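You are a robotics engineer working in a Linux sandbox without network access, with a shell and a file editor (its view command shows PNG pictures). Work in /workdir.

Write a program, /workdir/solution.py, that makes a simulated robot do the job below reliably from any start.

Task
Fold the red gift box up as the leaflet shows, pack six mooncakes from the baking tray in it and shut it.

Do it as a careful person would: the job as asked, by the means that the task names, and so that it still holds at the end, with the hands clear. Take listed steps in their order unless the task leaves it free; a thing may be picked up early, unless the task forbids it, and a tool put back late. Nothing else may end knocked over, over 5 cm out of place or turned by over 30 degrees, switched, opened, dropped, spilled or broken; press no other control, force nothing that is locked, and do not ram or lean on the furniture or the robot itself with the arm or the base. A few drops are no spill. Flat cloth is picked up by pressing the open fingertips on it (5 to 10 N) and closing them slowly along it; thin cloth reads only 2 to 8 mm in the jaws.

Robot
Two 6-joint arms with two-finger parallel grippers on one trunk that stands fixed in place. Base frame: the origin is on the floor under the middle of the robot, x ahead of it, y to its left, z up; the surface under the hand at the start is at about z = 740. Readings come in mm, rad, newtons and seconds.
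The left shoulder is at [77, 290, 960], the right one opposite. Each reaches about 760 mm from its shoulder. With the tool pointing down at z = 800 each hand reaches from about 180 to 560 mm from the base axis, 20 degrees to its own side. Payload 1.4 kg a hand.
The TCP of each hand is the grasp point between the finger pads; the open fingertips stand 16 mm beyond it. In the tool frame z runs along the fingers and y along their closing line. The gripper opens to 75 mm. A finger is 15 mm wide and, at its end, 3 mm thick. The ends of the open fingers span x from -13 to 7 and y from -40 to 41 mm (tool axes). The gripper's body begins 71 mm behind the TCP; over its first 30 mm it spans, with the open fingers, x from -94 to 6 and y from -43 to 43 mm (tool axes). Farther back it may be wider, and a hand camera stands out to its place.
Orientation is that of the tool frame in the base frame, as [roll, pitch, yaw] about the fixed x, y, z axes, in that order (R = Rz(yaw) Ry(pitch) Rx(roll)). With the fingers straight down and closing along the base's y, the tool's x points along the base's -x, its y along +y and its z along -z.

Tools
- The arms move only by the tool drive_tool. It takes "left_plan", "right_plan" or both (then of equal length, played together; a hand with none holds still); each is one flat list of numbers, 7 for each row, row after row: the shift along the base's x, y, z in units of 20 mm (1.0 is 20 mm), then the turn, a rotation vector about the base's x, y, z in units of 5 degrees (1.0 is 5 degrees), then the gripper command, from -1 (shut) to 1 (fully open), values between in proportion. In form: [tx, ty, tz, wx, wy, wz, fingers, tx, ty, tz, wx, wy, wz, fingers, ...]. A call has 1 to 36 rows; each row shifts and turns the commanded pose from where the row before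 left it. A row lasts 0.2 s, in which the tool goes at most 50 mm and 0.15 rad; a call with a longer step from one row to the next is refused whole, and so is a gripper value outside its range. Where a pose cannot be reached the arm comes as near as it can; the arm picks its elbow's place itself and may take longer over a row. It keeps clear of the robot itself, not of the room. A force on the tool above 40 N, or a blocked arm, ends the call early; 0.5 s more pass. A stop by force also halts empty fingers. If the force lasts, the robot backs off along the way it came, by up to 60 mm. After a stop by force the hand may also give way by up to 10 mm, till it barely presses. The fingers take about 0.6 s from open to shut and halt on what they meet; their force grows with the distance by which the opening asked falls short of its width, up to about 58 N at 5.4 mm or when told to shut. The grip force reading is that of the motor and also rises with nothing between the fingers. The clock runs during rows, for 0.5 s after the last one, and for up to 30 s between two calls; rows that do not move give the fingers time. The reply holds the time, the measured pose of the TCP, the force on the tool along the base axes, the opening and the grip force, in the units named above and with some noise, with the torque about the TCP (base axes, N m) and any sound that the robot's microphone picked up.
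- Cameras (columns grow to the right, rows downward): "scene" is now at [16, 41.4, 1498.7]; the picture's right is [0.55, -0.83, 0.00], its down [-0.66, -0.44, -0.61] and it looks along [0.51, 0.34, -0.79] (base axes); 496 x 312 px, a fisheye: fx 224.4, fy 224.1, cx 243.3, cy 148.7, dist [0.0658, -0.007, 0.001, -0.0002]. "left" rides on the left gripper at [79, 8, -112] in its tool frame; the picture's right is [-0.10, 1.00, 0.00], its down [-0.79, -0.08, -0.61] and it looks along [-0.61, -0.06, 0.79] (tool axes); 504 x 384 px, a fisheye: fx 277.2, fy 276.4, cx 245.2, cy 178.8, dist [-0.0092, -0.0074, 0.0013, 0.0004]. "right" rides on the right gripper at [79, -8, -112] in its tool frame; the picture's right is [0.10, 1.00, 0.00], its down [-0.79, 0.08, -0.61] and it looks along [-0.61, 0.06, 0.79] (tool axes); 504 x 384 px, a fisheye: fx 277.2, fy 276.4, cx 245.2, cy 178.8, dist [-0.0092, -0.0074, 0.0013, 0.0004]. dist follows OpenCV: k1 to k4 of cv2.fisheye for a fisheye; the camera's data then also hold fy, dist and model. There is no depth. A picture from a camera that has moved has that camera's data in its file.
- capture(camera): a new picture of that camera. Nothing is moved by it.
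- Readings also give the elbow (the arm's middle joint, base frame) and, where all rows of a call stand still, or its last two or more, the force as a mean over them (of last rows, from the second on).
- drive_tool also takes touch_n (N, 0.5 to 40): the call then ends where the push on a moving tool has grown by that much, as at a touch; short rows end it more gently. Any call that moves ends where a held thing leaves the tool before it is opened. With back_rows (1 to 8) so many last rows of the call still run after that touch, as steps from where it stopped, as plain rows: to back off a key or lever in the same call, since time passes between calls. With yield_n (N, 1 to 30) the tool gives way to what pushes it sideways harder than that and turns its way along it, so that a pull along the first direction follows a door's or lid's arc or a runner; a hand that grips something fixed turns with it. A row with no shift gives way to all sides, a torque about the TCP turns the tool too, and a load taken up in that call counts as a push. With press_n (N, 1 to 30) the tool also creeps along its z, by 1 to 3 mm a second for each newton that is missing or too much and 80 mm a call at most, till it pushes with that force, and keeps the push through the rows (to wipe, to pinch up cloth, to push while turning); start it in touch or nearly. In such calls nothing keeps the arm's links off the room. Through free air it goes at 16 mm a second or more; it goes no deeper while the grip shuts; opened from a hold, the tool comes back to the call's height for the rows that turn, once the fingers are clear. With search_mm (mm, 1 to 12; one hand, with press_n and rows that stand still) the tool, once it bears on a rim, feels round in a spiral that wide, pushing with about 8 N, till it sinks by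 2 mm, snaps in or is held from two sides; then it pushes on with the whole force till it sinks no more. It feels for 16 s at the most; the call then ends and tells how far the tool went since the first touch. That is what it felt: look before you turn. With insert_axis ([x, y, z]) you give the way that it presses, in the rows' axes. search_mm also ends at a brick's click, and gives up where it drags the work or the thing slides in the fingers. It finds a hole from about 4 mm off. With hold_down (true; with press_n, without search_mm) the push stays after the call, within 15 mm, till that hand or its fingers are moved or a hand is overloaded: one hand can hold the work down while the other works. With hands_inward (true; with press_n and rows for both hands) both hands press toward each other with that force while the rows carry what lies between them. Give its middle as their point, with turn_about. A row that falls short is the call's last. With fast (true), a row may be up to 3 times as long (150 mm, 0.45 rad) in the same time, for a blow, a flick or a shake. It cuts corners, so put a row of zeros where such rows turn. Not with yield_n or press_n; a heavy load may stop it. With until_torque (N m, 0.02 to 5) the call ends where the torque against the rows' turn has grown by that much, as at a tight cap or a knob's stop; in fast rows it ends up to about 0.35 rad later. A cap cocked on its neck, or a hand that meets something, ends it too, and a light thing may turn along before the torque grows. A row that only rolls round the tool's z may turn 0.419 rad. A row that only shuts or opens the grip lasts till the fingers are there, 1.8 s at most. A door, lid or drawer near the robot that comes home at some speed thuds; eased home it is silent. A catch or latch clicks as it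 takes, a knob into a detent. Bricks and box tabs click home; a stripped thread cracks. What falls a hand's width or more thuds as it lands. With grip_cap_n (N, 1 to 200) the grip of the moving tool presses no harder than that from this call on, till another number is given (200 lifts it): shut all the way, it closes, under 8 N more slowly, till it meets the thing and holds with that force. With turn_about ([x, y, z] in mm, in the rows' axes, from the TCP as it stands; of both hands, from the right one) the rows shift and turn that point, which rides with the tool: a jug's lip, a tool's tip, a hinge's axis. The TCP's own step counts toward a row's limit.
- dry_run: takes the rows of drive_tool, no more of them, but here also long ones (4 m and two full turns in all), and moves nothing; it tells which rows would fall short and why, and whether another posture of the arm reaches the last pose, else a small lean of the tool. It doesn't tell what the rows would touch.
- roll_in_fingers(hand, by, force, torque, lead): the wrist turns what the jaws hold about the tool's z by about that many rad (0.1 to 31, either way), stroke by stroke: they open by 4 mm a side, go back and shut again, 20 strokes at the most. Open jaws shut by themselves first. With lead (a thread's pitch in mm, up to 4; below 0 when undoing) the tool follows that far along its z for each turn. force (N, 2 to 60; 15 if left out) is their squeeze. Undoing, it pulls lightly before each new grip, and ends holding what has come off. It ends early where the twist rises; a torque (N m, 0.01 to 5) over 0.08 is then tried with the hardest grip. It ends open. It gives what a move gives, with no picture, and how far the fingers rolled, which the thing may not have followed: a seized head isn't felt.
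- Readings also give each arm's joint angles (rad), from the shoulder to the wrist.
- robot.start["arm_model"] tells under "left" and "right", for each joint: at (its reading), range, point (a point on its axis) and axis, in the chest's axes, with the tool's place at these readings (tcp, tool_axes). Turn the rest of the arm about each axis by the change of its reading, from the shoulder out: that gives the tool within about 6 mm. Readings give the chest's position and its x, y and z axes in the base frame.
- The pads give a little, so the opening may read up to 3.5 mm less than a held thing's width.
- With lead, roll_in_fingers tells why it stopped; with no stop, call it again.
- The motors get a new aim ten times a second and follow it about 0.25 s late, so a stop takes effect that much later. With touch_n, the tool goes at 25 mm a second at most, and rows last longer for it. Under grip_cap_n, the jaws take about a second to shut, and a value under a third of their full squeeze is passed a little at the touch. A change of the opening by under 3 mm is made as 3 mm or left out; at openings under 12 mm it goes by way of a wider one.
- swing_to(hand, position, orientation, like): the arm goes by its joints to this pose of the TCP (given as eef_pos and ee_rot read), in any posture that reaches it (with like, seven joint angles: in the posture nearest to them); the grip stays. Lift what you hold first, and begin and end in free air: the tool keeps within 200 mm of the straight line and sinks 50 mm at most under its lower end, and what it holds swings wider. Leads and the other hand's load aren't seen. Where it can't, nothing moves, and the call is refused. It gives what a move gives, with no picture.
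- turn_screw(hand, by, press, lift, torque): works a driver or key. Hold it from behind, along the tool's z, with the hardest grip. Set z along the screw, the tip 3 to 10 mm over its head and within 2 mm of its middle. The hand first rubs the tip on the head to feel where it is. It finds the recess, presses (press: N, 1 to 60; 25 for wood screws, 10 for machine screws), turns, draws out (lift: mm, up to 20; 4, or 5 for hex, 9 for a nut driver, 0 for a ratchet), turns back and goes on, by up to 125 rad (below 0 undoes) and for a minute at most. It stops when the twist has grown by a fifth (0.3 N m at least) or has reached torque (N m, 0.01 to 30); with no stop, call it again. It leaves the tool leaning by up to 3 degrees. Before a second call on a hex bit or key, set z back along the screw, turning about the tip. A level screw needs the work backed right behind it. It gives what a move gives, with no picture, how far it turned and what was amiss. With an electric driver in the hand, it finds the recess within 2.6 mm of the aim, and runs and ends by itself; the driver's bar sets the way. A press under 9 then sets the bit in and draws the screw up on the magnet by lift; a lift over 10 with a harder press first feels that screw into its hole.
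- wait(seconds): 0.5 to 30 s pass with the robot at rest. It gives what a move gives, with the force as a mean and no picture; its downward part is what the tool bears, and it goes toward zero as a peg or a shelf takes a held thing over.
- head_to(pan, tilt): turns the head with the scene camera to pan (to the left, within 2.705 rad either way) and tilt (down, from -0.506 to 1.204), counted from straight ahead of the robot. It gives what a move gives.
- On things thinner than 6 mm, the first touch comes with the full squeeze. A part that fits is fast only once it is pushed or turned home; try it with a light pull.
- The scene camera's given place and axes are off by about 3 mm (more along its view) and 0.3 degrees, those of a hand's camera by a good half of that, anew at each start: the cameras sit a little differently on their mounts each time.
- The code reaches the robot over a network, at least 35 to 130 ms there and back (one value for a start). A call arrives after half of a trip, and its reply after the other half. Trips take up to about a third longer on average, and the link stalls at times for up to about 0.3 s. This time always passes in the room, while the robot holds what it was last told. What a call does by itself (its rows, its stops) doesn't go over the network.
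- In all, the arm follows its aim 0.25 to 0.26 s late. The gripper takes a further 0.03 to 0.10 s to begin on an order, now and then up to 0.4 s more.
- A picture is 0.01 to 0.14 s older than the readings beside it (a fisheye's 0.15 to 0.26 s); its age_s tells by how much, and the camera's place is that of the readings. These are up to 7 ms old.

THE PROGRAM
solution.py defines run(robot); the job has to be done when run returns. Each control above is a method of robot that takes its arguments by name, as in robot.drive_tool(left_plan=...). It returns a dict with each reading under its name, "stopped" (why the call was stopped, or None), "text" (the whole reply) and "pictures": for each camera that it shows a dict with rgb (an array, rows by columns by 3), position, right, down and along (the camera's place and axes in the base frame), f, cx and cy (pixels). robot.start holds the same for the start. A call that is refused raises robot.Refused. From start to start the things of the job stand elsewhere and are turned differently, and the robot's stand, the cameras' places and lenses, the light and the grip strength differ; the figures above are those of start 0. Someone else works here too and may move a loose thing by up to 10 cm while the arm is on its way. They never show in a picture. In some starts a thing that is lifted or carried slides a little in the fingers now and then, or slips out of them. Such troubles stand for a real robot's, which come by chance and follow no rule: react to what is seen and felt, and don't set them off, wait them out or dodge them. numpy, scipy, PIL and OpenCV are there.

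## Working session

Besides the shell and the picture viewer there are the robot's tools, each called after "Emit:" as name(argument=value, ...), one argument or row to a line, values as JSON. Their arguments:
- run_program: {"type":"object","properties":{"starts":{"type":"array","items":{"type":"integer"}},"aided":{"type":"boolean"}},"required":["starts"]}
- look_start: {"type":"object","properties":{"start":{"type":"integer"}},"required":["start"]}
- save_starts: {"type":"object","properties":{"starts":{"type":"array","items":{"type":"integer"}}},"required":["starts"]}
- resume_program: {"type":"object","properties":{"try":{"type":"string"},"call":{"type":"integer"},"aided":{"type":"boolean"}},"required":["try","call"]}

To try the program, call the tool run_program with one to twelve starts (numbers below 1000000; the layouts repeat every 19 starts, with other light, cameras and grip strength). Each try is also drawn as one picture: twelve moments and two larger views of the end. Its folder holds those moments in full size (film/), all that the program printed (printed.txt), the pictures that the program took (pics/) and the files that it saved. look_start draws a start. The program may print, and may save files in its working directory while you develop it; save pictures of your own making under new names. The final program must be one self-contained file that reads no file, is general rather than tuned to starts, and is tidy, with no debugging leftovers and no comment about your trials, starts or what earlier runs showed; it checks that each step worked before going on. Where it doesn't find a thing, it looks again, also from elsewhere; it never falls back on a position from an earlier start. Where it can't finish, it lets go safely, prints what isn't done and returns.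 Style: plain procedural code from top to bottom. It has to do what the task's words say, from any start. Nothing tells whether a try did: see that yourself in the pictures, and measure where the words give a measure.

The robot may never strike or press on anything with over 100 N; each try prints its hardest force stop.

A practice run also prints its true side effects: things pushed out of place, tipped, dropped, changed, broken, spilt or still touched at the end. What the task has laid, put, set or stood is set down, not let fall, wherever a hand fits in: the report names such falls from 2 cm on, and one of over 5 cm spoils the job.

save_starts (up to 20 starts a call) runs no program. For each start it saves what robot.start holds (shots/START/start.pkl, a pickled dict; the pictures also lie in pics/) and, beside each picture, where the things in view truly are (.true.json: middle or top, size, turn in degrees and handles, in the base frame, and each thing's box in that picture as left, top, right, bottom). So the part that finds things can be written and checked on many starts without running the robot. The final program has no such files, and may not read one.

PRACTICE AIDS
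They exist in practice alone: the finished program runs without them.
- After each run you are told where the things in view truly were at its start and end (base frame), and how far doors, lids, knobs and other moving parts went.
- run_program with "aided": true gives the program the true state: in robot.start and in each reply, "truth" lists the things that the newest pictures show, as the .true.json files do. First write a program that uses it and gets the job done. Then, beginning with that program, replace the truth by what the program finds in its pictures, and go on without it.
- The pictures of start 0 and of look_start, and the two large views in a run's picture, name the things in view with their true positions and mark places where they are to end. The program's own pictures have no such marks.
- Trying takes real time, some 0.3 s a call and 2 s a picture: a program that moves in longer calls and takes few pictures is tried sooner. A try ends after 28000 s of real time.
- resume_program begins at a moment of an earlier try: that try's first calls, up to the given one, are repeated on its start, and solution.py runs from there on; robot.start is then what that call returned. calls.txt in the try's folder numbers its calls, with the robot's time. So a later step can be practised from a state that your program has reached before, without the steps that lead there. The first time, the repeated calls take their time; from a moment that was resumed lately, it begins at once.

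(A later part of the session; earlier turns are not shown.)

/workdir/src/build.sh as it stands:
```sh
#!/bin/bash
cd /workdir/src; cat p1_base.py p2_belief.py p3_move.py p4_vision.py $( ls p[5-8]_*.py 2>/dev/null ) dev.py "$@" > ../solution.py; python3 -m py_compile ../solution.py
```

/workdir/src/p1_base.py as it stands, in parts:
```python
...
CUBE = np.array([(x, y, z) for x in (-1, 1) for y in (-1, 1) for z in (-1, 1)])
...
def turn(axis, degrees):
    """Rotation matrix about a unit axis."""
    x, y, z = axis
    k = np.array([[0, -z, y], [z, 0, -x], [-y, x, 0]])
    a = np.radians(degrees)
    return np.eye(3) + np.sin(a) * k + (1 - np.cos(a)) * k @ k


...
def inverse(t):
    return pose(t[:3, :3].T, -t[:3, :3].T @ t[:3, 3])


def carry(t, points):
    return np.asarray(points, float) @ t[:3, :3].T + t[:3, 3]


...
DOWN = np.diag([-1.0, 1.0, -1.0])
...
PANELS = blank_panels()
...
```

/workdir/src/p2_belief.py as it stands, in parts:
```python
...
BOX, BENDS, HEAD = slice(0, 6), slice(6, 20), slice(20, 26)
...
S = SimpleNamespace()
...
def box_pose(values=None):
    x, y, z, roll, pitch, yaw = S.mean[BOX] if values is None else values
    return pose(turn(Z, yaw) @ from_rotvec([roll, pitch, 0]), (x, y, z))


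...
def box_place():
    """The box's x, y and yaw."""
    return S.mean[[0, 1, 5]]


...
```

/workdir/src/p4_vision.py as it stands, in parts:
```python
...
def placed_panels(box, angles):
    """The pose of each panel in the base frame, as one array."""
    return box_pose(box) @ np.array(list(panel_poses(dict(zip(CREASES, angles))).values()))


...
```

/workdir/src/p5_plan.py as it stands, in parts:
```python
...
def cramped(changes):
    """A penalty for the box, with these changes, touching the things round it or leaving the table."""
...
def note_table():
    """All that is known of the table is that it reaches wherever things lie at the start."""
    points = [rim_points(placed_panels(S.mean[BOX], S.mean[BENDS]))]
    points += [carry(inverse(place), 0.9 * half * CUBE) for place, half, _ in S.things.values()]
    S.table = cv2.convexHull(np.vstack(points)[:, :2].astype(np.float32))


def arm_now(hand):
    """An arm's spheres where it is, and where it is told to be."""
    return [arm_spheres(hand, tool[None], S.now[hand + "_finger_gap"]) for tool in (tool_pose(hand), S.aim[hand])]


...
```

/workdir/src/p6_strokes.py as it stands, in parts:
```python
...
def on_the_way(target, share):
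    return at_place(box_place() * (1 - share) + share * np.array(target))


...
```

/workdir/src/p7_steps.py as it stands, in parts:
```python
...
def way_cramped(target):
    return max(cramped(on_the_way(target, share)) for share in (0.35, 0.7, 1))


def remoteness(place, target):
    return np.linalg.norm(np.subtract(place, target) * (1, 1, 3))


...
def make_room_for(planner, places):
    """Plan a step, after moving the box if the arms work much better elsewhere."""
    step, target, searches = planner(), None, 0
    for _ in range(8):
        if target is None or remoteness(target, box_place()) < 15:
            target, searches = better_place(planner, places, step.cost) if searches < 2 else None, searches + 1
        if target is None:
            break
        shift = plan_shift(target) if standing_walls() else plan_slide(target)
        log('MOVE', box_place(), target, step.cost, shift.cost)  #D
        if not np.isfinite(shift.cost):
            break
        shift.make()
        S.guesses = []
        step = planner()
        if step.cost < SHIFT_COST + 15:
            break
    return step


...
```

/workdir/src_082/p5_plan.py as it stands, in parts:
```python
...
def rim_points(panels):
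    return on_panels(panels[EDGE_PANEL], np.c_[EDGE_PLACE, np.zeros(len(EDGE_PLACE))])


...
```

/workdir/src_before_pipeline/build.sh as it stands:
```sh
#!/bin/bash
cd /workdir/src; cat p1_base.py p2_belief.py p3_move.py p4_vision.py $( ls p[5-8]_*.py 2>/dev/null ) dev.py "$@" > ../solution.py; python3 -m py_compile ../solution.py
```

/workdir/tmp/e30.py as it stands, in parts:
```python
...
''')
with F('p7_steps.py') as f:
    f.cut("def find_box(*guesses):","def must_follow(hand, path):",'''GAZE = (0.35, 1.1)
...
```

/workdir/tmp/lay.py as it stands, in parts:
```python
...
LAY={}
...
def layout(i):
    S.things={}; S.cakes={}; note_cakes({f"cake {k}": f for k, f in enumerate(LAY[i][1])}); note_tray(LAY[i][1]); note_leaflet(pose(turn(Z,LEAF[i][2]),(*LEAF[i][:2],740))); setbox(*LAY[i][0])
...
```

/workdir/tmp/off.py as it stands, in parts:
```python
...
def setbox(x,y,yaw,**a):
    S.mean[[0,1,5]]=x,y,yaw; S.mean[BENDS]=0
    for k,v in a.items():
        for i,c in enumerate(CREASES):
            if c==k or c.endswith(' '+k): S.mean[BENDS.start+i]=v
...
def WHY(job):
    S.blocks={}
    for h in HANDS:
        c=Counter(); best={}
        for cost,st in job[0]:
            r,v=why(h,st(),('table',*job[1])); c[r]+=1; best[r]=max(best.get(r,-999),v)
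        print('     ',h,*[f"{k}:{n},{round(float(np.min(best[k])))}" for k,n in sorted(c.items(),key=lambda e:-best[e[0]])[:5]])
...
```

```bash
cd /workdir; cat tmp/lay.py tmp/off.py; cat runs/096_start52/printed.txt; ls runs/096_start52 | head
```

```text
exec(open('/workdir/tmp/off.py').read())
LEAF={0:(650,540,-95),1:(302,765,-37),2:(722,519,-75),3:(738,530,-73),4:(682,552,-89),5:(758,437,-91),6:(718,546,-95),7:(239,637,-49),8:(226,639,-45),9:(246,591,-46),10:(313,652,-61),11:(857,424,-71),12:(363,770,-25),13:(282,681,-57),14:(759,443,-81),15:(366,664,-29),16:(303,655,-51),17:(419,703,-40),18:(730,468,-85)}
LAY={}
for i in range(19):
    tr=[t for c in ('scene','left','right') for t in json.load(open(f'/workdir/shots/{i}/pics/000_{c}.true.json'))['things']]
    b=[t for t in tr if t['name']=='red gift box'][0]
    cakes=[np.array([*c,743.5]) for c in {tuple(t['centre'][:2]) for t in tr if t['name']=='mooncake'}]
    LAY[i]=((*b['centre'][:2],b['yaw']+90),cakes)
def layout(i):
    S.things={}; S.cakes={}; note_cakes({f"cake {k}": f for k, f in enumerate(LAY[i][1])}); note_tray(LAY[i][1]); note_leaflet(pose(turn(Z,LEAF[i][2]),(*LEAF[i][:2],740))); setbox(*LAY[i][0])
st1=dict(side=86); st2=dict(side=87,ear=90); st3=dict(side=90,ear=90,front=90,top=82,inner=98)
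def cost(job):
    c,touched,h=job; return round(min(choose(c,('table',*touched),h)[0],999))
DIAG=[1,7,8,9,10,12,13,15,16,17]
import sys, os, time, pickle
os.chdir('/workdir/tmp')
exec(open('/workdir/solution.py').read())
class Fake:
    start = pickle.load(open('/workdir/shots/3/start.pkl','rb'))
begin(Fake)
def setbox(x,y,yaw,**a):
    S.mean[[0,1,5]]=x,y,yaw; S.mean[BENDS]=0
    for k,v in a.items():
        for i,c in enumerate(CREASES):
            if c==k or c.endswith(' '+k): S.mean[BENDS.start+i]=v
from collections import Counter
def why(hand, path, touched):
    arm=S.arm[hand]; q=joints_for(arm,np.array([p.tool for p in path]))
    low = np.maximum(arm.range[:, 0], (-180, -180, 25, -180, 10, -180)); high = np.minimum(arm.range[:, 1], (180, 180, 180, 180, 170, 180))
    m=np.stack([q-low,high-q])
    if m.min()<5:
        i=np.unravel_index(m.argmin(),m.shape); return f"J{i[2]+1}{'-+'[i[0]]}", m.min()-5
    names=["table",*PANELS,*S.things]; worst=(99,)
    for k,p in enumerate(path):
        c=arm_spheres(hand,p.tool[None],p.width)
        blocks=[block(pose(place=(0, 0, TABLE - 500)), (4000, 4000, 1000)), *box_blocks(p.angles), *S.things.values()]
        g=distances(c,blocks)[0]; near=[n in touched for n in names]; g[:FINGER_ENDS,near]=np.inf; g[:50,near]+=8
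        i=np.unravel_index(g.argmin(),g.shape); part='tip' if i[0]<34 else 'fing' if i[0]<50 else 'body' if i[0]<71 else 'cam' if i[0]<74 else 'link'
        worst=min(worst,(g.min(),f'{names[i[1]]}/{part}@{k}'))
        a=aim_for(hand,q[k],0,p.push); ca=arm_spheres(hand,a[None],p.width)
        worst=min(worst,(distances(c,BODY)[:,:-3].min()-5,f'plate@{k}'),(distances(ca,BODY)[:,:-3].min()-8,f'plateaim@{k}'),(room_from_robot(c)-4.9,'self'),(room_from_robot(ca)-7.9,'selfaim'))
        if slack(arm,joints_for(arm,a))<1.5: return 'aimslack',0
    return ('ok ' if worst[0]>=2 else '')+worst[1], worst[0]
def WHY(job):
    S.blocks={}
    for h in HANDS:
        c=Counter(); best={}
        for cost,st in job[0]:
            r,v=why(h,st(),('table',*job[1])); c[r]+=1; best[r]=max(best.get(r,-999),v)
        print('     ',h,*[f"{k}:{n},{round(float(np.min(best[k])))}" for k,n in sorted(c.items(),key=lambda e:-best[e[0]])[:5]])
def T(name,job,w=False):
    t=time.time(); c,touched,h=job; b=choose(c,('table',*touched),h); print('  ',name,show(b),round(time.time()-t,1))
    if w: WHY(job)
    return b
def load(p): load_state(Fake,'/workdir/runs/'+p+'.pkl')
def why_steered(stroke,touched):
    stages=stroke(repeat(ROTATIONS))
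    for hand in HANDS:
        arm=S.arm[hand]; out=[]
        for point in stages:
            spare = slack(arm, joints_for(arm, point.tool)); own = point.cost + (1 + ROTATIONS[:, 2, 2]) * 25
            index = np.flatnonzero((spare > 7) & (own < 30))
            if len(index)==0: out.append(f'0/{(spare>7).sum()}'); continue
            centres = arm_spheres(hand, point.tool[index], point.gap)
            room = np.minimum(room_from_things(centres, point.angles, touched), room_from_robot(centres) - 12)
            out.append(f'{(room>3).sum()}/{len(index)}')
        print('    ',hand,' '.join(out))
def why_hold(job, n=6):
    c,touched,hs=job; S.blocks={}; out=[]
    for hand in HANDS:
        held=[(hc,h,review(other(hand),h(),HELD)) for hc,h in hs]; held=[x for x in held if x[2]]
        for cost,st in c:
            w=review(hand,st(),('table',*touched))
            if not w: continue
            best=max(((min(apart(a,b[-1:]).min() for a,b in zip(w.spheres,r.spheres)),i) for i,(hc,h,r) in enumerate(held)),default=None)
            if best: out.append((round(best[0]),round(min(room_from_things(held[best[1]][2].spheres[0][-1:],p.angles,HELD).min() for p in w.path)),show((cost,hand,st,held[best[1]][1]))))
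    for o in sorted(out,reverse=True)[:n]: print('    ',*o)
import json, glob
class Shot:
    def __init__(s, st): s.start = st
    def capture(s, camera): return s.start
def start_view(i, cam='scene'):
    st = pickle.load(open(f'/workdir/shots/{i}/start.pkl','rb')); begin(Shot(st))
    return take_picture(cam), json.load(open(f'/workdir/shots/{i}/pics/000_{cam}.true.json'))['things']
Broken off while starting the left side: no pose of the hands fits.
Broken off while starting the left side: no pose of the hands fits.
Broken off while starting the left side: no pose of the hands fits.
Broken off while starting the left side: no pose of the hands fits.
Stopped: starting the left side did not work.  Not done: starting the left side, folding the left side up, starting the right side, folding the right side up, folding the left back ear in, folding the right back ear in, folding the left front ear in, folding the right front ear in, starting the front wall, rolling the front wall over the ears, pressing the tabs home, starting the back wall, starting the left wing, folding the left wing, starting the right wing, folding the right wing, raising the back wall, folding the flap, making room for the cakes, packing mooncake 1, packing mooncake 2, packing mooncake 3, packing mooncake 4, packing mooncake 5, packing mooncake 6, shutting the lid, pressing the lid down
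calls.txt
film.png
printed.txt
solution.py
```

```bash
cd /workdir; cat runs/096_start52/calls.txt | cut -c1-150 | head -90
```

```text
1 2.4 s drive_tool
2 3.9 s head_to
3 4.0 s capture
4 8.4 s capture
5 8.8 s capture
6 13.4 s drive_tool
7 13.5 s capture
8 17.2 s drive_tool
9 17.4 s capture
10 23.3 s drive_tool
11 27.5 s drive_tool
12 27.6 s capture
13 31.2 s drive_tool
14 31.3 s capture
15 35.9 s drive_tool
16 36.0 s capture
17 70.6 s drive_tool
18 70.7 s capture
19 71.1 s dry_run
20 77.2 s drive_tool
21 77.3 s capture
22 81.4 s drive_tool
23 81.5 s capture
24 85.0 s drive_tool
25 85.1 s capture
26 85.5 s dry_run
27 91.2 s drive_tool
28 91.3 s capture
29 93.8 s drive_tool
30 93.9 s capture
31 99.1 s drive_tool
32 99.2 s capture
33 99.7 s dry_run
34 107.0 s drive_tool
35 107.1 s capture
36 110.8 s drive_tool
37 110.9 s capture
38 116.2 s drive_tool
39 116.3 s capture
40 116.8 s dry_run
41 124.1 s drive_tool
42 124.2 s capture
43 127.5 s drive_tool
44 127.6 s capture
45 141.4 s capture
46 149.5 s capture
47 158.0 s capture
48 168.3 s capture
```

View /workdir/runs/096_start52/film.png

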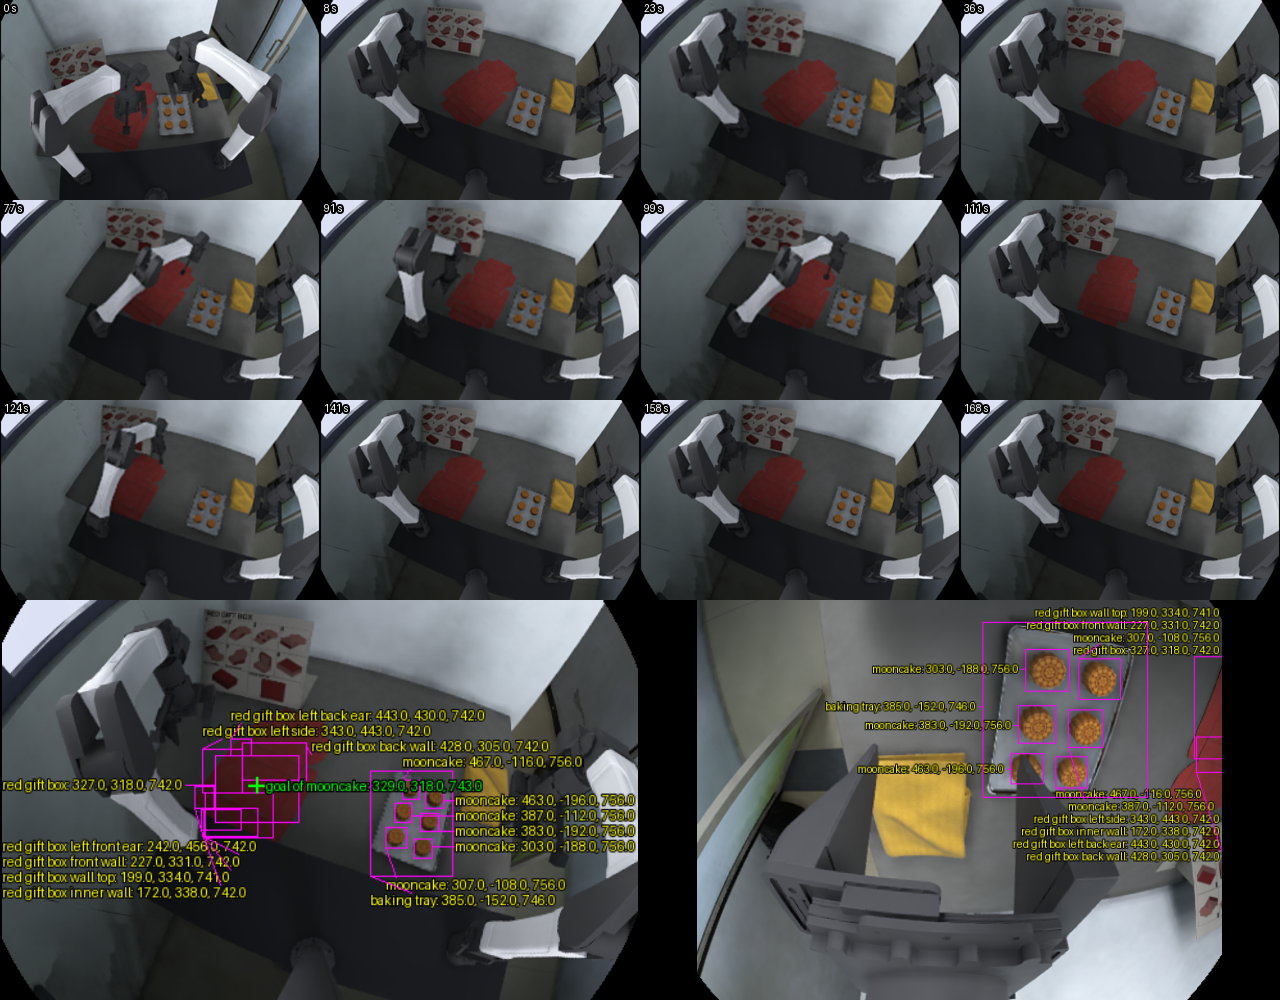

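```bash
cd /workdir; cat > tmp/e100.py <<'E'
exec(open('/workdir/tmp/lay.py').read())
S.packed=[]; S.setbacks=0; S.refusals=0
layout(14); note_table(); print(LAY[14][0], S.table.reshape(-1,2).round())
setbox(327,318,-7)
print(cramped({}), [cramped(on_the_way((350,170,35),s)) for s in (0.1,0.35,0.7,1)])
here=box_place(); target=np.array((350,170,35)); far=remoteness(here,target)
for share in (1,.5):
    way=np.r_[target[:2]-here[:2],0]*share*min(1,120/far); print(way, way_cramped(here+way))
    ch=[(0, partial(drag_path, turn(Z, spin) @ turn(Y, -lean) @ DOWN, way)) for spin in range(0, 360, 20) for lean in range(-24, 37, 12)]
    WHY((ch,list(PANELS),None))
E
OMP_NUM_THREADS=1 python3 tmp/e100.py; V=1 STOP="starting the left side" OMP_NUM_THREADS=1 python3 tmp/dream.py 14
```

```text
(370.0, 162.0, -25.0) [[ 883.  262.]
 [ 821.  653.]
 [ 789.  648.]
 [ 757.  643.]
 [ 660.  628.]
 [ 635.  624.]
 [ 628.  623.]
 [ 247.  322.]
 [ 234.  301.]
 [ 227.  287.]
 [ 176.  177.]
 [ 168.  153.]
 [ 259. -231.]
 [ 502. -243.]]
inf [inf, np.float64(0.0), np.float64(0.0), np.float64(0.0)]
[ 14.1 -90.7   0. ] inf
      left ok floor/fing@10:35,52 ok plateaim@4:14,50 ok right side/cam@2:1,36 ok left side/cam@10:1,36 ok left front ear/cam@2:1,36
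      right J6+:3,-39 J3-:103,-40 J6-:2,-58
[  7.1 -45.4   0. ] inf
      left ok floor/fing@10:40,52 ok plateaim@4:14,49 ok right side/cam@10:1,36 ok left side/cam@10:2,36 plateaim@4:6,1
      right J3-:103,-36 J6+:3,-39 J6-:2,-55
14 (370, 162, -25) 
  mrfls (350, 150, 10):8+inf (390, 150, -10):9+inf (390, 110, 0):11+21.0 (350, 190, 0):12+inf (350, 190, 20):14+inf (330, 110, 0):14+inf (350, 150, 30):16+11.0 (330, 150, -10):16+inf (350, 190, 45):17+9.0[>(350, 190, 45)]shol(356, 121, -12)c1[>(350, 190, 45)]shol(356, 136, 12)c0[>(350, 190, 45)]shol(342, 166, 37)c0:8 84s
```

```bash
cd /workdir/runs; for f in $(grep -l "PLAN.* shove" 08*/log.txt 09*/log.txt 2>/dev/null | head -30); do echo $f; grep -E "^MOVE|PLAN.* (shove|drag)" $f | cut -c1-130 | head -9; done | head -120
```

```text
080_start1/log.txt
MOVE [366.3 274.2  16.2] [370 250  55] inf 30.445097686838274
PLAN    0 shove l  z[ 0.5 -0.2 -0.8]x[-0.9 -0.1 -0.5]
MOVE [347.  291.6  35.6] [370 250  55] inf 38.70912301297165
PLAN    0 drag l  z[ 0. -0. -1.]x[-1. -0.  0.]
MOVE [380.5 251.2  35.6] [445 220  25] inf 0.0
MOVE [426.9 205.5  20.6] [300 250   0] inf 0.0
MOVE [305.2 245.6   1.7] [290 270   0] inf 4.158358380932133
MOVE [290.8 258.9   2.3] [355 200  20] 49.142704123501204 2.607254956901105
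080_start7/log.txt
MOVE [270.  136.8  54.7] [350 230  35] inf 46.839875703852634
PLAN    0 drag l  z[ 0.  0. -1.]x[ 0.8  0.6 -0. ]
MOVE [329.5 208.4  52.4] [390 250  35] inf 49.95873256337588
PLAN    0 shove l  z[ 0.3  0.4 -0.9]x[-0.9  0.1 -0.3]
MOVE [330.4 198.4  34.5] [390 250  35] inf 3.50930397527905
PLAN    0 drag l  z[-0. -0. -1.]x[-1.  0. -0.]
082_start1/log.txt
MOVE [366.8 273.8  16.2] [390 250  45] inf 33.72603666301607
PLAN    0 shove l  z[ 0.5 -0.2 -0.8]x[-0.9 -0.1 -0.5]
MOVE [347.4 292.3  36.1] [390 250  45] inf 20.28863246314062
PLAN    0 drag l  z[-0. -0. -1.]x[-1. -0. -0.]
MOVE [363.2 248.1  38.8] [345 170  45] inf 7.103849502167973
082_start7/log.txt
MOVE [274.  137.4  54.5] [370 230  35] inf 48.82037271424842
PLAN    0 drag l  z[ 0.  0. -1.]x[ 0.8  0.6 -0. ]
MOVE [333.6 201.2  53.9] [410 250  15] inf 62.6009271083
PLAN    0 shove l  z[ 0.3  0.4 -0.9]x[-0.9  0.1 -0.3]
MOVE [334.4 190.8  40.7] [410 250  15] inf 41.89289820349825
PLAN    0 drag l  z[ 0. -0. -1.]x[-1.  0.  0.]
MOVE [401.5 253.9  45.3] [385 190  55] inf 3.2212746655889646
MOVE [382.  189.4  56.7] [305 160   0] inf 0.0
MOVE [308.8 167.   -5.8] [365 210  35] inf 2.065785216888356
089_start20/log.txt
MOVE [363.9 276.3  16.2] [330 210  25] inf 25.69859644692804
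PLAN    0 drag l  z[ 0. -0. -1.]x[-1.  0.  0.]
MOVE [330.1 209.7  18.8] [330 210  25] inf 12.679607751931904
PLAN    0 shove l  z[ 0.5  0.  -0.9]x[-0.9 -0.  -0.5]
MOVE [328.5 211.2  21.3] [370 230  35] inf 35.207153857198634
PLAN    0 drag l  z[ 0. -0. -1.]x[-1. -0.  0.]
MOVE [372.2 229.   22.1] [370 230  35] inf 13.453261796393006
PLAN    0 shove l  z[ 0.5 -0.4 -0.8]x[-0.9 -0.2 -0.5]
MOVE [364.1 246.2  32. ] [405 220  15] inf 0.0
089_start23/log.txt
MOVE [407.4 169.2 -17. ] [350 150  10] inf 45.77439787746234
PLAN    0 shove l  z[-0.3 -0.  -0.9]x[-0.9  0.   0.3]
MOVE [396.2 152.8 -10.7] [450 130  10] inf 4.578924126204903
094_start33/log.txt
MOVE [367.3 163.9 -24.9] [370 130   0] inf 28.179389017497908
PLAN    0 shove l  z[-0.2  0.  -1. ]x[-1.   0.   0.2]
MOVE [366.5 129.3 -17.1] [370 130   0] inf 22.93325521679997
PLAN    0 shove l  z[ 0.6 -0.2 -0.7]x[-0.8 -0.1 -0.6]
MOVE [368.3 149.3  -6. ] [450  70 -10] inf 0.0
MOVE [448.3  64.   -9.4] [345 120   0] inf 0.0
MOVE [321.7 129.8  -2.9] [345 170  48] inf 0.0
095_start39/log.txt
MOVE [366.4 277.3  15.9] [370 230  35] inf 28.59270384153261
PLAN    0 shove l  z[-0.5  0.  -0.9]x[-0.9  0.   0.5]
MOVE [381.3 250.9  21.2] [370 230  35] inf 36.324117941708835
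PLAN    0 shove l  z[ 0.5 -0.4 -0.8]x[-0.9 -0.2 -0.5]
MOVE [373.7 264.6  31.2] [370 230  35] inf 15.563858797095492
PLAN    0 drag l  z[-0.  0. -1.]x[-1. -0. -0.]
MOVE [370.8 233.7  30.9] [410 250  25] inf 0.0
MOVE [411.6 247.4  25.2] [330 210  20] inf 0.0
MOVE [335.7 211.   20.8] [385 220  15] inf 0.0
```

```bash
cd /workdir/src; grep -n "S.table\|note_table" *.py ../tmp/*.py | grep -v "^../tmp/\(e\|m\|o\|p\)[0-9a-z_]*.py"; sed -n 1,60p p2_belief.py
```

```text
dev.py:74:    S.table = np.array([[[150, -200]], [[150, 500]], [[600, 500]], [[600, -200]]], np.float32)
p5_plan.py:103:    if any(cv2.pointPolygonTest(S.table, tuple(corner[:2]), False) < 0 for corner in carry(places[0], CUBE * (60, 75, 0))):
p5_plan.py:121:def note_table():
p5_plan.py:125:    S.table = cv2.convexHull(np.vstack(points)[:, :2].astype(np.float32))
p8_top.py:176:    note_table()
../tmp/dream.py:29:    S.packed=[]; S.setbacks=0; S.refusals=0; S.clicks=0; S.finished=set(); S.tries=Counter(); layout(i); note_table(); os.environ.get('AT') and setbox(*eval(os.environ['AT'])); globals().update(STOP_AT=os.environ.get('STOP')); OUT.clear(); t=time.time()
../tmp/sol_dev.py:1114:    if any(cv2.pointPolygonTest(S.table, tuple(corner[:2]), False) < 0 for corner in carry(places[0], CUBE * (60, 75, 0))):
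../tmp/sol_dev.py:1132:def note_table():
../tmp/sol_dev.py:1136:    S.table = cv2.convexHull(np.vstack(points)[:, :2].astype(np.float32))
../tmp/sol_dev.py:2403:    note_table()
../tmp/sol_dev.py:2555:    S.table = np.array([[[150, -200]], [[150, 500]], [[600, 500]], [[600, -200]]], np.float32)
../tmp/t3.py:5:    layout(i); note_table(); t=time.time()
../tmp/t4.py:6:    layout(i); note_table(); t=time.time()
../tmp/t4.py:8:    print(i, LAY[i][0], 'table', S.table.reshape(-1,2).astype(int).tolist(), 'cramped here', cramped({}))
../tmp/t5.py:3:layout(7); note_table()
../tmp/t90.py:3:    S.packed=[]; S.setbacks=0; layout(i); note_table(); out=[]

# ---------------------------------------------------------------- what the program knows

# One Gaussian belief holds the box's pose, its creases, the seat of the head's camera and what
# each arm's readings hide.  Every picture refines it.
BOX, BENDS, HEAD = slice(0, 6), slice(6, 20), slice(20, 26)
ARMS = {"left": slice(26, 68), "right": slice(68, 110)}
SHAPE = ["x", "y", "z", "roll", "pitch", "yaw", *CREASES]
S = SimpleNamespace()
FLEX = 0.09


def begin(robot):
    S.robot, S.now = robot, robot.start
    S.arm = {h: arm_from(h, robot.start["arm_model"][h], np.array(robot.start["chest position"])) for h in HANDS}
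    S.aim = {h: read_pose(h) for h in HANDS}
    S.gap = {h: S.now[h + "_finger_gap"] for h in HANDS}
    S.sense = {h: np.zeros(6) for h in HANDS}
    S.goal = {h: None for h in HANDS}
    S.blocks, S.things, S.cakes, S.packed, S.clicks, S.setbacks, S.refusals = {}, {}, {}, [], 0, 0, 0
    S.unseen, S.finished, S.tries, S.guesses, S.gaze = {}, set(), Counter(), [], None
    S.holding, S.worked = set(), set()
    S.mean = np.r_[350, 150, TABLE, np.zeros(23), ARM_USUAL, ARM_USUAL]
    S.cov = np.diag(np.r_[100, 100, 0.05, 0.01, 0.01, 45, [0.3] * 14, 2.5, 2.5, 4, 0.3, 0.3, 0.3, ARM_SPREAD, ARM_SPREAD] ** 2)


def read_pose(hand):
    return pose(Rotation.from_euler("xyz", S.now[hand + "_ee_rot"]).as_matrix(), S.now[hand + "_eef_pos"])


def read_joints(hand):
    return joints_for(S.arm[hand], read_pose(hand))


def tool_pose(hand):
    """The true pose of the tool.  Under load the links flex by a share of what the joints give."""
    arm, q = S.arm[hand], read_joints(hand)
    strain = joints_for(arm, S.aim[hand]) - q
    strain -= np.clip(strain, -1, 1)
    flexed = nudged(read_pose(hand), difference(chain(arm, q - FLEX * strain)[0], chain(arm, q)[0]))
    return true_tool(arm, q, flexed, S.sense[hand], S.mean[ARMS[hand]])


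def box_pose(values=None):
    x, y, z, roll, pitch, yaw = S.mean[BOX] if values is None else values
    return pose(turn(Z, yaw) @ from_rotvec([roll, pitch, 0]), (x, y, z))


def bends():
    return dict(zip(CREASES, S.mean[BENDS]))


def box_place():
    """The box's x, y and yaw."""
    return S.mean[[0, 1, 5]]


def expect(changes, spread):
    """Replace some entries of the belief by fresh guesses."""
    for name, value in changes.items():
```

```bash
cd /workdir/src; sed -n 60,150p p2_belief.py; cat p3_move.py
```

```text
    for name, value in changes.items():
        index = SHAPE.index(name)
        S.cov[index, :] = S.cov[:, index] = 0
        S.mean[index], S.cov[index, index] = value, (spread / 2 if name == "yaw" else spread) ** 2


def shape_with(changes):
    """The box's pose and creases as believed, but for these changes."""
    return np.array([changes.get(name, value) for name, value in zip(SHAPE, S.mean)])


DOUBLE_WALL = {"top": 90, "inner": 89, "left front ear": 90, "right front ear": 90}


def locked(name):
    """Whether a crease is held fast inside the double wall."""
    return S.clicks >= 2 and name in DOUBLE_WALL


def doubt(name, by):
    """Grow less sure of one entry of the belief, up to a limit."""
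    index = SHAPE.index(name)
    if locked(name):
        expect({name: DOUBLE_WALL[name]}, 1)
    else:
        S.cov[index, index] += np.clip(64 - S.cov[index, index], 0, by ** 2)


def box_may_have_moved(by):
    for name, spread in (("x", by), ("y", by), ("yaw", by / 2.5)):
        doubt(name, spread)


def ask(control, **options):
    """Call one of the robot's controls, and listen for the clicks of the box's tabs."""
    try:
        reply = getattr(S.robot, control)(**options)
    except S.robot.Refused as refusal:
        raise Interrupted(f"the robot refuses: {refusal}")
    S.clicks += str(reply.get("heard")).count("click")
    S.calls += 1; S.last = reply if 'truth' in reply else S.last  #D
    if reply.get("heard"): log('HEARD', S.calls, reply["heard"])  #D
    return reply


def act(control, **options):
    """Make the robot move or wait, and note its readings.  The remainder of an arm's error fades as the arm moves."""
    before = {h: read_joints(h) for h in HANDS}
    S.now = ask(control, **options)
    for h in HANDS:
        moved = read_joints(h) - before[h]
        S.sense[h] = np.clip(S.sense[h] + moved / 0.3, -1, 1)
        keep = np.exp(-np.linalg.norm(moved) / 40)
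        rest = np.arange(110)[ARMS[h]][REST]
        S.mean[rest] *= keep
        S.cov[rest, :] *= keep
        S.cov[:, rest] *= keep
        S.cov[rest, rest] += (1 - keep ** 2) * ARM_SPREAD[REST] ** 2


def learn(error, spread):
    """Update the belief by one measurement: error() tells how far the belief is off it."""
    mean, now = S.mean, error()
    slope = np.zeros(len(mean))
    for i, step in enumerate(0.05 * np.eye(len(mean))):
        S.mean = mean + step
        slope[i] = (error() - now) / 0.05
    gain = S.cov @ slope / (slope @ S.cov @ slope + spread ** 2)
    S.mean, S.cov = mean - gain * now, S.cov - np.outer(gain, slope @ S.cov)


def fingertips(hand):
    """The true corners of both fingers' ends."""
    half = S.now[hand + "_finger_gap"] / 2
    return carry(tool_pose(hand), [(x, s * y, TIP) for x in (-6, 6) for s in (1, -1) for y in (half, half + 2)])


def tip_in_box(hand):
    """Where the middle between the fingers' ends is, in the box frame."""
    return carry(inverse(box_pose()) @ tool_pose(hand), TIP * Z)


def rests_on(hand, level):
    """Learn from a hand whose lowest fingertip bears on something this high above the table."""
    learn(lambda: fingertips(hand)[:, 2].min() - TABLE - level, 0.8)

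# ---------------------------------------------------------------- moving

LAG = np.array([0.22, 0.72, 0.55, 0.6, 0.58, 0.45])      # degrees that friction holds each joint back
GIVE = np.array([0.72, 0.72, 0.72, 5.7, 5.7, 5.7])      # degrees that each joint yields per N m


def step_to(tool, gap=None, push=(0, 0, 0), speed=110, angles=None, then=None, cost=0, guessed=False, held=0):
    """A waypoint: true tool pose, opening, force to press with there (N), speed on the way (mm/s), the creases that
    have changed by then, a function of the hand to call on arrival, how ill the pose suits its purpose, and whether
    the force is only a guess at what it takes to get there."""
    return SimpleNamespace(tool=tool, gap=gap, push=np.array(push, float), speed=speed, angles=angles or {}, then=then,
                           cost=cost, guessed=guessed, width=max(gap or 0, held))


def joints_to_reach(hand, tool):
    """The joint readings at which the tool truly has this pose."""
    arm, hidden = S.arm[hand], S.mean[ARMS[hand]]
    q = joints_for(arm, tool)
    for _ in range(2):
        read = chain(arm, q)[0]
        q = joints_for(arm, nudged(tool, difference(read, true_tool(arm, q, read, S.sense[hand], hidden))))
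    return q


def aim_for(hand, q, sense, push):
    """The pose to command so that the soft arm comes to rest at q, pressing with this force."""
    arm = S.arm[hand]
    tool, points, axes = chain(arm, q)
    torque = np.cross(axes, carry(tool, TIP * Z) - points) @ push / 1000
    return within_range(arm, q + LAG * sense + (1 + FLEX) * GIVE * torque)


def within_range(arm, q):
    return chain(arm, np.clip(q, np.maximum(arm.range[:, 0] + 1.2, (-180, -180, 17, -180, -180, -180)), arm.range[:, 1] - 1.2))[0]


def rows_through(hand, waypoints, counts):
    """Commanded poses and openings, one for each row, along the waypoints."""
    last = S.goal[hand] or step_to(tool_pose(hand))
    q, sense, gap, rows = read_joints(hand), S.sense[hand].copy(), S.gap[hand], []
    for point, count in zip(waypoints, counts):
        step, gap_end = difference(point.tool, last.tool), gap if point.gap is None else point.gap
        for t in np.arange(1, count + 1) / count:
            before, q = q, joints_to_reach(hand, nudged(last.tool, t * step))
            sense = np.clip(sense + (q - before) / 0.15, -1, 1)
            rows.append((aim_for(hand, q, sense, last.push + t * (point.push - last.push)), gap + t * (gap_end - gap)))
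        last, gap = point, gap_end
    return rows


def play(rows, **options):
    """Play rows of commanded poses and openings, given for one hand or both.  Returns how many were played in full."""
    steps = {}
    for hand, sequence in rows.items():
        poses = [S.aim[hand]] + [aim for aim, _ in sequence]
        steps[hand] = [difference(b, a) for a, b in zip(poses, poses[1:])]
    plans, sources = {hand: [] for hand in rows}, []
    for i in range(len(steps[hand])):
        pieces = int(max(max(np.linalg.norm(s[i][:3]) / 48, np.linalg.norm(s[i][3:]) / 8.3) for s in steps.values())) + 1
        sources += [i] * pieces
        for hand in rows:
            opening = np.clip(rows[hand][i][1] / 37.5 - 1, -1, 1)
            plans[hand] += [[*(steps[hand][i][:3] / 20 / pieces), *(steps[hand][i][3:] / 5 / pieces), opening]] * pieces
    for first in range(0, len(sources), 36):
        act("drive_tool", **{h + "_plan": np.ravel(p[first:first + 36]).tolist() for h, p in plans.items()}, **options)
        if S.now["stopped"] or "out of reach" in S.now["text"]:
            for hand in HANDS if S.now["stopped"] else rows:
                S.aim[hand] = read_pose(hand)
                S.gap[hand] = S.gap[hand] if hand in S.holding or S.now[hand + "_grip_force"] > 2 else S.now[hand + "_finger_gap"]
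            trace("drive", S.now, rows)  #D
            row = re.search(r"row (\d+)", S.now["stopped"] or "")
            return sources[min(first + (int(row[1]) - 1 if row else 0), len(sources) - 1)]
    for hand, sequence in rows.items():
        S.aim[hand], S.gap[hand] = sequence[-1]
    trace("drive", S.now, rows)  #D
    return len(steps[hand])


def send(rows, **options):
    """Play rows, and tell whether they ran to their end.  Card that slips off fingers which were not meant to hold it
    ends a call, too; then both hands take up their work again."""
    idle = {hand: (S.aim[hand], S.gap[hand]) for hand in HANDS}
    for _ in range(4):
        count, played = len(next(iter(rows.values()))), play(rows, **options)
        stop = S.now["stopped"] or ""
        if played == count:
            return True
        if "left the tool" not in stop or any(f"({hand} hand)" in stop for hand in S.holding):
            break
        rows, options = {hand: rows.get(hand, [idle[hand]] * count)[played:] for hand in HANDS}, {}
    S.goal = {hand: None if stop or hand in rows else goal for hand, goal in S.goal.items()}
    return False


def move(paths, **options):
    """Take one hand or both through their waypoints, in step with each other."""
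    counts = []
    for i in range(len(next(iter(paths.values())))):
        need = 1
        for hand, path in paths.items():
            last = path[i - 1] if i else S.goal[hand] or step_to(tool_pose(hand))
            step = difference(path[i].tool, last.tool)
            gap = next((p.gap for p in path[:i][::-1] if p.gap is not None), S.gap[hand])
            squeeze = 0 if path[i].gap is None else abs(path[i].gap - gap)
            far = max(np.linalg.norm(step[:3]), 3.2 * np.linalg.norm(step[3:]), squeeze, 2 * np.linalg.norm(path[i].push - last.push))
            need = max(need, int(np.ceil(far / (0.2 * path[i].speed))))
        counts.append(need)
    rows = {hand: rows_through(hand, path, counts) for hand, path in paths.items()}
    for hand, path in paths.items():
        S.goal[hand] = path[-1]
    return send(rows, **options)


def allowed(hand, path):
    """Ask the robot whether it would play a path, with the other arm where it is."""
    aims = [S.aim[hand]] + [aim for aim, _ in rows_through(hand, path, [1] * len(path))][:36]
    rows = [[*(difference(b, a) / (20, 20, 20, 5, 5, 5)), -1] for a, b in zip(aims, aims[1:])]
    text = ask("dry_run", **{hand + "_plan": np.ravel(rows).tolist()})["text"]
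    if "fall short" in text: log('DRY', text[:200])  #D
    S.refusals += "other arm" in text
    return "fall short" not in text


def go(hand, *waypoints, **options):
    return move({hand: list(waypoints)}, **options)


def tip_error(hand, point):
    return carry(tool_pose(hand), TIP * Z) - carry(point.tool, TIP * Z)


def got_there(hand):
    """Whether the hand has reached its waypoint, rather than landed on something."""
    error = tip_error(hand, S.goal[hand])
    return bool(error[2] < 9 and np.linalg.norm(error) < 15)


def recall_aim(hand):
    """A stop leaves the commanded pose unknown by some millimetres.  In free air, the readings tell where it is."""
    if np.linalg.norm(tip_error(hand, S.goal[hand])) > 4:
        log('RECALL', hand, tip_error(hand, S.goal[hand]))  #D
        S.aim[hand] = nudged(S.aim[hand], 0.85 * difference(aim_for(hand, read_joints(hand), S.sense[hand], np.zeros(3)), S.aim[hand]))


def settle(hand):
    """In free air: creep joint by joint until the tool is where it was sent."""
    arm, goal = S.arm[hand], S.goal[hand]
    for _ in range(4):
        if np.linalg.norm(tip_error(hand, goal) * (1, 1, 0.4)) < 1.5:
            return
        q = read_joints(hand)
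        aimed = joints_for(arm, S.aim[hand])
        error = joints_to_reach(hand, goal.tool) - q
        lead = aimed - q
        against = np.maximum(0.55 * LAG - lead * np.sign(error), 0)
        ahead = aimed + np.where(np.abs(error) > 0.06, error + against * np.sign(error), 0)
        send({hand: [(within_range(arm, ahead), S.gap[hand])] * 2})
```

```bash
cd /workdir/src; cat > /tmp/e.py <<'E'
import sys; sys.path.insert(0,'/workdir/tmp'); from ed import F
with F('p5_plan.py') as f:
    f.cut('def note_table():','def arm_now(hand):','''def note_table(*points):
    """All that is known of the table is that it reaches wherever things have lain."""
    S.table = cv2.convexHull(np.vstack([S.table.reshape(-1, 2), np.vstack(points)[:, :2]]).astype(np.float32))


def under_things():
    """Points of the table under the flat blank and the things round it."""
    return [rim_points(placed_panels(S.mean[BOX], S.mean[BENDS]))] + [carry(inverse(place), 0.9 * half * CUBE) for place, half, _ in S.things.values()]


''')
with F('p8_top.py') as f:
    f.rep('    note_table()\n','    note_table(*under_things())\n')
with F('p2_belief.py') as f:
    f.rep('    S.holding, S.worked = set(), set()\n','    S.holding, S.worked, S.table = set(), set(), np.empty((0, 2))\n')
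with F('p7_steps.py') as f:
    f.rep('''    for _ in range(8):
        if target is None or''','''    for _ in range(8):
        note_table(carry(box_pose(), CUBE * (70, 90, 0)))
        if target is None or''')
E
python3 /tmp/e.py; sed -n 118,132p p5_plan.py; sed -i 's/layout(i); note_table();/layout(i); S.table=np.empty((0,2)); note_table(*under_things());/' ../tmp/dream.py; ./build.sh; cd ..; V=1 AT="327,318,-7" STOP="starting the right side" OMP_NUM_THREADS=1 python3 tmp/dream.py 14
```

```text
    return np.all(np.abs(carry(inverse(box_pose()), foot)[:2]) < (70, 95))


def note_table(*points):
    """All that is known of the table is that it reaches wherever things have lain."""
    S.table = cv2.convexHull(np.vstack([S.table.reshape(-1, 2), np.vstack(points)[:, :2]]).astype(np.float32))


def under_things():
    """Points of the table under the flat blank and the things round it."""
    return [rim_points(placed_panels(S.mean[BOX], S.mean[BENDS]))] + [carry(inverse(place), 0.9 * half * CUBE) for place, half, _ in S.things.values()]


def arm_now(hand):
    """An arm's spheres where it is, and where it is told to be."""
14 (370, 162, -25) 
  mrfls (370, 150, 10):7+19.0 (350, 190, 0):12+inf (350, 190, 35):13+10.0 (370, 110, 0):14+44.0[>(350, 190, 35)]dral(342, 233, -7)c0[>(350, 190, 35)]shol(340, 248, 18)c0[>(350, 190, 35)]shol(366, 196, 35)c2:10
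  sls:10
  flsu:9 96s
```

Emit:
run_program(
  starts=[62,43,24,48,51,52,33,44,49,50,55,56],
  aided=true,
)

```text
start 62: the program ran to its end; ended at 1979 s after 856 calls; force stops 0; side effects: none; picture: runs/106_start62/film.png
truly, at the start (base frame, mm): red gift box middle [460.0, 163.0, 741.0], turned -63.0 degrees; mooncake middle [364.0, -188.0, 756.0], turned 105.0 degrees; red gift box inside top [461.0, 164.0, 743.0], turned -63.0 degrees; mooncake middle [366.0, -109.0, 756.0], turned 88.0 degrees; mooncake middle [526.0, -113.0, 756.0], turned 156.0 degrees; mooncake middle [446.0, -111.0, 756.0], turned 122.0 degrees; mooncake middle [444.0, -191.0, 756.0], turned 139.0 degrees; mooncake middle [524.0, -193.0, 756.0], turned 173.0 degrees; red gift box inner wall middle [320.0, 93.0, 741.0], turned to -0.0 degrees (shut 90.0, open 0.0); red gift box wall top middle [344.0, 106.0, 741.0], turned to -0.0 degrees (shut 90.0, open 0.0); red gift box front wall middle [369.0, 118.0, 741.0], turned to -0.0 degrees (shut 90.0, open 0.0); red gift box right front ear middle [425.0, 5.0, 741.0], turned to -0.0 degrees (shut 90.0, open 0.0); baking tray middle [445.0, -151.0, 746.0], turned -92.0 degrees; red gift box left front ear middle [312.0, 230.0, 741.0], turned to -0.0 degrees (shut 90.0, open 0.0); red gift box right side middle [516.0, 51.0, 741.0], turned to 0.0 degrees (shut 90.0, open 0.0); red gift box left side middle [403.0, 276.0, 741.0], turned to 0.0 degrees (shut 90.0, open 0.0)
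truly, at the end (base frame, mm): red gift box middle [333.0, 91.0, 741.0], turned -28.0 degrees; mooncake middle [272.0, 100.0, 755.0], turned -102.0 degrees; red gift box inside top [334.0, 93.0, 743.0], turned -28.0 degrees; mooncake middle [303.0, 154.0, 755.0], turned -167.0 degrees; mooncake middle [371.0, 46.0, 755.0], turned 102.0 degrees; mooncake middle [353.0, 129.0, 755.0], turned 158.0 degrees; mooncake middle [404.0, 98.0, 755.0], turned -173.0 degrees; mooncake middle [325.0, 81.0, 755.0], turned 12.0 degrees; red gift box left lid wing middle [283.0, 197.0, 848.0], turned to 100.3 degrees (shut 90.0, open 0.0); red gift box lid flap middle [357.0, 137.0, 925.0], turned to 55.7 degrees (shut 90.0, open 0.0); red gift box lid middle [375.0, 169.0, 849.0], turned to 52.6 degrees (shut 90.0, open 0.0); red gift box left back ear middle [303.0, 191.0, 765.0], turned to 88.4 degrees (shut 90.0, open 0.0); baking tray middle [456.0, -176.0, 746.0], turned -82.0 degrees; red gift box back wall middle [376.0, 172.0, 761.0], turned to 52.1 degrees (shut 90.0, open 0.0); red gift box left side middle [244.0, 139.0, 766.0], turned to 91.6 degrees (shut 90.0, open 0.0); red gift box right lid wing middle [449.0, 108.0, 848.0], turned to 96.2 degrees (shut 90.0, open 0.0)
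truly, parts that move: red gift box inner wall turns from 90 (shut) to 0 (open) degrees: -0 at the start, -0 to 110.1 on the way, 97.9 at the end; red gift box wall top turns from 90 (shut) to 0 (open) degrees: -0 at the start, -0 to 98.4 on the way, 81.1 at the end; red gift box front wall turns from 90 (shut) to 0 (open) degrees: -0 at the start, -0 to 90.8 on the way, 89.5 at the end; red gift box right front ear turns from 90 (shut) to 0 (open) degrees: -0 at the start, -14.8 to 147.5 on the way, 89.6 at the end; red gift box left front ear turns from 90 (shut) to 0 (open) degrees: -0 at the start, -60.4 to 145.1 on the way, 89.6 at the end; red gift box right side turns from 90 (shut) to 0 (open) degrees: 0 at the start, 0 to 141.6 on the way, 91.6 at the end; red gift box left side turns from 90 (shut) to 0 (open) degrees: 0 at the start, 0 to 155.1 on the way, 91.6 at the end; red gift box left back ear turns from 90 (shut) to 0 (open) degrees: 0 at the start, -60.3 to 154.5 on the way, 88.4 at the end
Broken off while shutting the lid: the box has moved.
Broken off while shutting the lid: a panel has moved.
Broken off while shutting the lid: the box has moved.
Broken off while shutting the lid: a stroke was cut short.
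Broken off while shutting the lid: the box has moved.
Broken off while shutting the lid: the box has moved.
Broken off while shutting the lid: a stroke was cut short.
Broken off while shutting the lid: the box has moved.
Broken off while shutting the lid: a panel has moved.

start 43: the program ran to its end; ended at 1810 s after 807 calls; force stops 0; side effects: none; picture: runs/106_start43/film.png
truly, at the start (base frame, mm): red gift box middle [460.0, 163.0, 741.0], turned -63.0 degrees; mooncake middle [364.0, -188.0, 756.0], turned 105.0 degrees; red gift box inside top [461.0, 164.0, 743.0], turned -63.0 degrees; mooncake middle [366.0, -109.0, 756.0], turned 88.0 degrees; mooncake middle [526.0, -113.0, 756.0], turned 156.0 degrees; mooncake middle [446.0, -111.0, 756.0], turned 122.0 degrees; mooncake middle [444.0, -191.0, 756.0], turned 139.0 degrees; mooncake middle [524.0, -193.0, 756.0], turned 173.0 degrees; baking tray middle [445.0, -151.0, 746.0], turned -92.0 degrees; red gift box inner wall middle [320.0, 93.0, 741.0], turned to -0.0 degrees (shut 90.0, open 0.0); red gift box wall top middle [344.0, 106.0, 741.0], turned to -0.0 degrees (shut 90.0, open 0.0); red gift box right front ear middle [425.0, 5.0, 741.0], turned to -0.0 degrees (shut 90.0, open 0.0); red gift box front wall middle [369.0, 118.0, 741.0], turned to -0.0 degrees (shut 90.0, open 0.0); red gift box left front ear middle [312.0, 230.0, 741.0], turned to -0.0 degrees (shut 90.0, open 0.0); red gift box right side middle [516.0, 51.0, 741.0], turned to 0.0 degrees (shut 90.0, open 0.0); red gift box left side middle [403.0, 276.0, 741.0], turned to 0.0 degrees (shut 90.0, open 0.0)
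truly, at the end (base frame, mm): red gift box middle [321.0, -3.0, 741.0], turned 19.0 degrees; mooncake middle [266.0, -37.0, 755.0], turned -55.0 degrees; red gift box inside top [321.0, -2.0, 743.0], turned 19.0 degrees; mooncake middle [254.0, 19.0, 755.0], turned -113.0 degrees; mooncake middle [387.0, -7.0, 755.0], turned 159.0 degrees; mooncake middle [310.0, 35.0, 755.0], turned -154.0 degrees; mooncake middle [370.0, 56.0, 755.0], turned -125.0 degrees; mooncake middle [326.0, -21.0, 755.0], turned -161.0 degrees; red gift box wall top middle [346.0, -73.0, 791.0], turned to 80.7 degrees (shut 90.0, open 0.0); baking tray middle [456.0, -170.0, 746.0], turned -84.0 degrees; red gift box front wall middle [347.0, -76.0, 766.0], turned to 89.5 degrees (shut 90.0, open 0.0); red gift box inner wall middle [344.0, -69.0, 768.0], turned to 98.3 degrees (shut 90.0, open 0.0); red gift box lid middle [292.0, 80.0, 849.0], turned to 52.9 degrees (shut 90.0, open 0.0); red gift box lid flap middle [303.0, 49.0, 932.0], turned to 31.9 degrees (shut 90.0, open 0.0); red gift box right lid wing middle [387.0, 94.0, 848.0], turned to 98.9 degrees (shut 90.0, open 0.0); red gift box left side middle [226.0, -37.0, 766.0], turned to 91.5 degrees (shut 90.0, open 0.0)
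truly, parts that move: red gift box inner wall turns from 90 (shut) to 0 (open) degrees: -0 at the start, -0 to 109.4 on the way, 98.3 at the end; red gift box wall top turns from 90 (shut) to 0 (open) degrees: -0 at the start, -0 to 98 on the way, 80.7 at the end; red gift box right front ear turns from 90 (shut) to 0 (open) degrees: -0 at the start, -29.2 to 142.9 on the way, 89.6 at the end; red gift box front wall turns from 90 (shut) to 0 (open) degrees: -0 at the start, -0 to 90.8 on the way, 89.5 at the end; red gift box left front ear turns from 90 (shut) to 0 (open) degrees: -0 at the start, -60.8 to 148.9 on the way, 89.6 at the end; red gift box right side turns from 90 (shut) to 0 (open) degrees: 0 at the start, 0 to 147 on the way, 89.6 at the end; red gift box left side turns from 90 (shut) to 0 (open) degrees: 0 at the start, 0 to 155.3 on the way, 91.5 at the end; red gift box left back ear turns from 90 (shut) to 0 (open) degrees: 0 at the start, -60.8 to 153.4 on the way, 88.7 at the end
Broken off while packing mooncake 5: the cake has moved.
Broken off while shutting the lid: a panel has moved.
Broken off while shutting the lid: the box has moved.
Broken off while shutting the lid: a panel has moved.
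Broken off while shutting the lid: the box has moved.
Broken off while shutting the lid: the box has moved.
Broken off while shutting the lid: the box has moved.
Broken off while shutting the lid: a panel has moved.
Broken off while shutting the lid: the box has moved.
Broken off while shutting the lid: the box has moved.

start 24: the program ran to its end; ended at 1359 s after 642 calls; force stops 0; side effects: none; picture: runs/106_start24/film.png
truly, at the start (base frame, mm): red gift box middle [460.0, 163.0, 741.0], turned -63.0 degrees; mooncake middle [364.0, -188.0, 756.0], turned 105.0 degrees; red gift box inside top [461.0, 164.0, 743.0], turned -63.0 degrees; mooncake middle [366.0, -109.0, 756.0], turned 88.0 degrees; mooncake middle [526.0, -113.0, 756.0], turned 156.0 degrees; mooncake middle [446.0, -111.0, 756.0], turned 122.0 degrees; mooncake middle [444.0, -191.0, 756.0], turned 139.0 degrees; mooncake middle [524.0, -193.0, 756.0], turned 173.0 degrees; red gift box inner wall middle [320.0, 93.0, 741.0], turned to -0.0 degrees (shut 90.0, open 0.0); red gift box wall top middle [344.0, 106.0, 741.0], turned to -0.0 degrees (shut 90.0, open 0.0); red gift box front wall middle [369.0, 118.0, 741.0], turned to -0.0 degrees (shut 90.0, open 0.0); red gift box left front ear middle [312.0, 230.0, 741.0], turned to -0.0 degrees (shut 90.0, open 0.0); red gift box right front ear middle [425.0, 5.0, 741.0], turned to -0.0 degrees (shut 90.0, open 0.0); red gift box left side middle [403.0, 276.0, 741.0], turned to 0.0 degrees (shut 90.0, open 0.0); red gift box right side middle [516.0, 51.0, 741.0], turned to 0.0 degrees (shut 90.0, open 0.0); red gift box back wall middle [550.0, 209.0, 741.0], turned to -0.0 degrees (shut 90.0, open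 0.0)
truly, at the end (base frame, mm): red gift box inside top [379.0, 154.0, 743.0], turned -53.0 degrees; red gift box left side middle [317.0, 234.0, 766.0], turned to 89.7 degrees (shut 90.0, open 0.0); baking tray middle [445.0, -151.0, 746.0], turned -92.0 degrees; red gift box lid middle [383.0, 157.0, 787.0], turned to 95.0 degrees (shut 90.0, open 0.0); red gift box back wall middle [440.0, 199.0, 766.0], turned to 87.6 degrees (shut 90.0, open 0.0); red gift box wall top middle [318.0, 109.0, 791.0], turned to 87.1 degrees (shut 90.0, open 0.0); red gift box inner wall middle [322.0, 111.0, 767.0], turned to 92.1 degrees (shut 90.0, open 0.0); red gift box lid flap middle [325.0, 114.0, 764.0], turned to 84.7 degrees (shut 90.0, open 0.0); red gift box front wall middle [316.0, 107.0, 766.0], turned to 89.4 degrees (shut 90.0, open 0.0); red gift box right lid wing middle [437.0, 81.0, 769.0], turned to 100.8 degrees (shut 90.0, open 0.0); yellow t-shirt middle [666.0, -362.0, 752.0], its own corners (two of the hem, then the upper outer ends) [[541.0, -291.0, 742.0], [554.0, -288.0, 752.0], [642.0, -372.0, 756.0], [647.0, -388.0, 745.0]], the middle of its top edge [568.0, -433.0, 749.0], 25% lying open; red gift box right side middle [438.0, 71.0, 766.0], turned to 89.7 degrees (shut 90.0, open 0.0)
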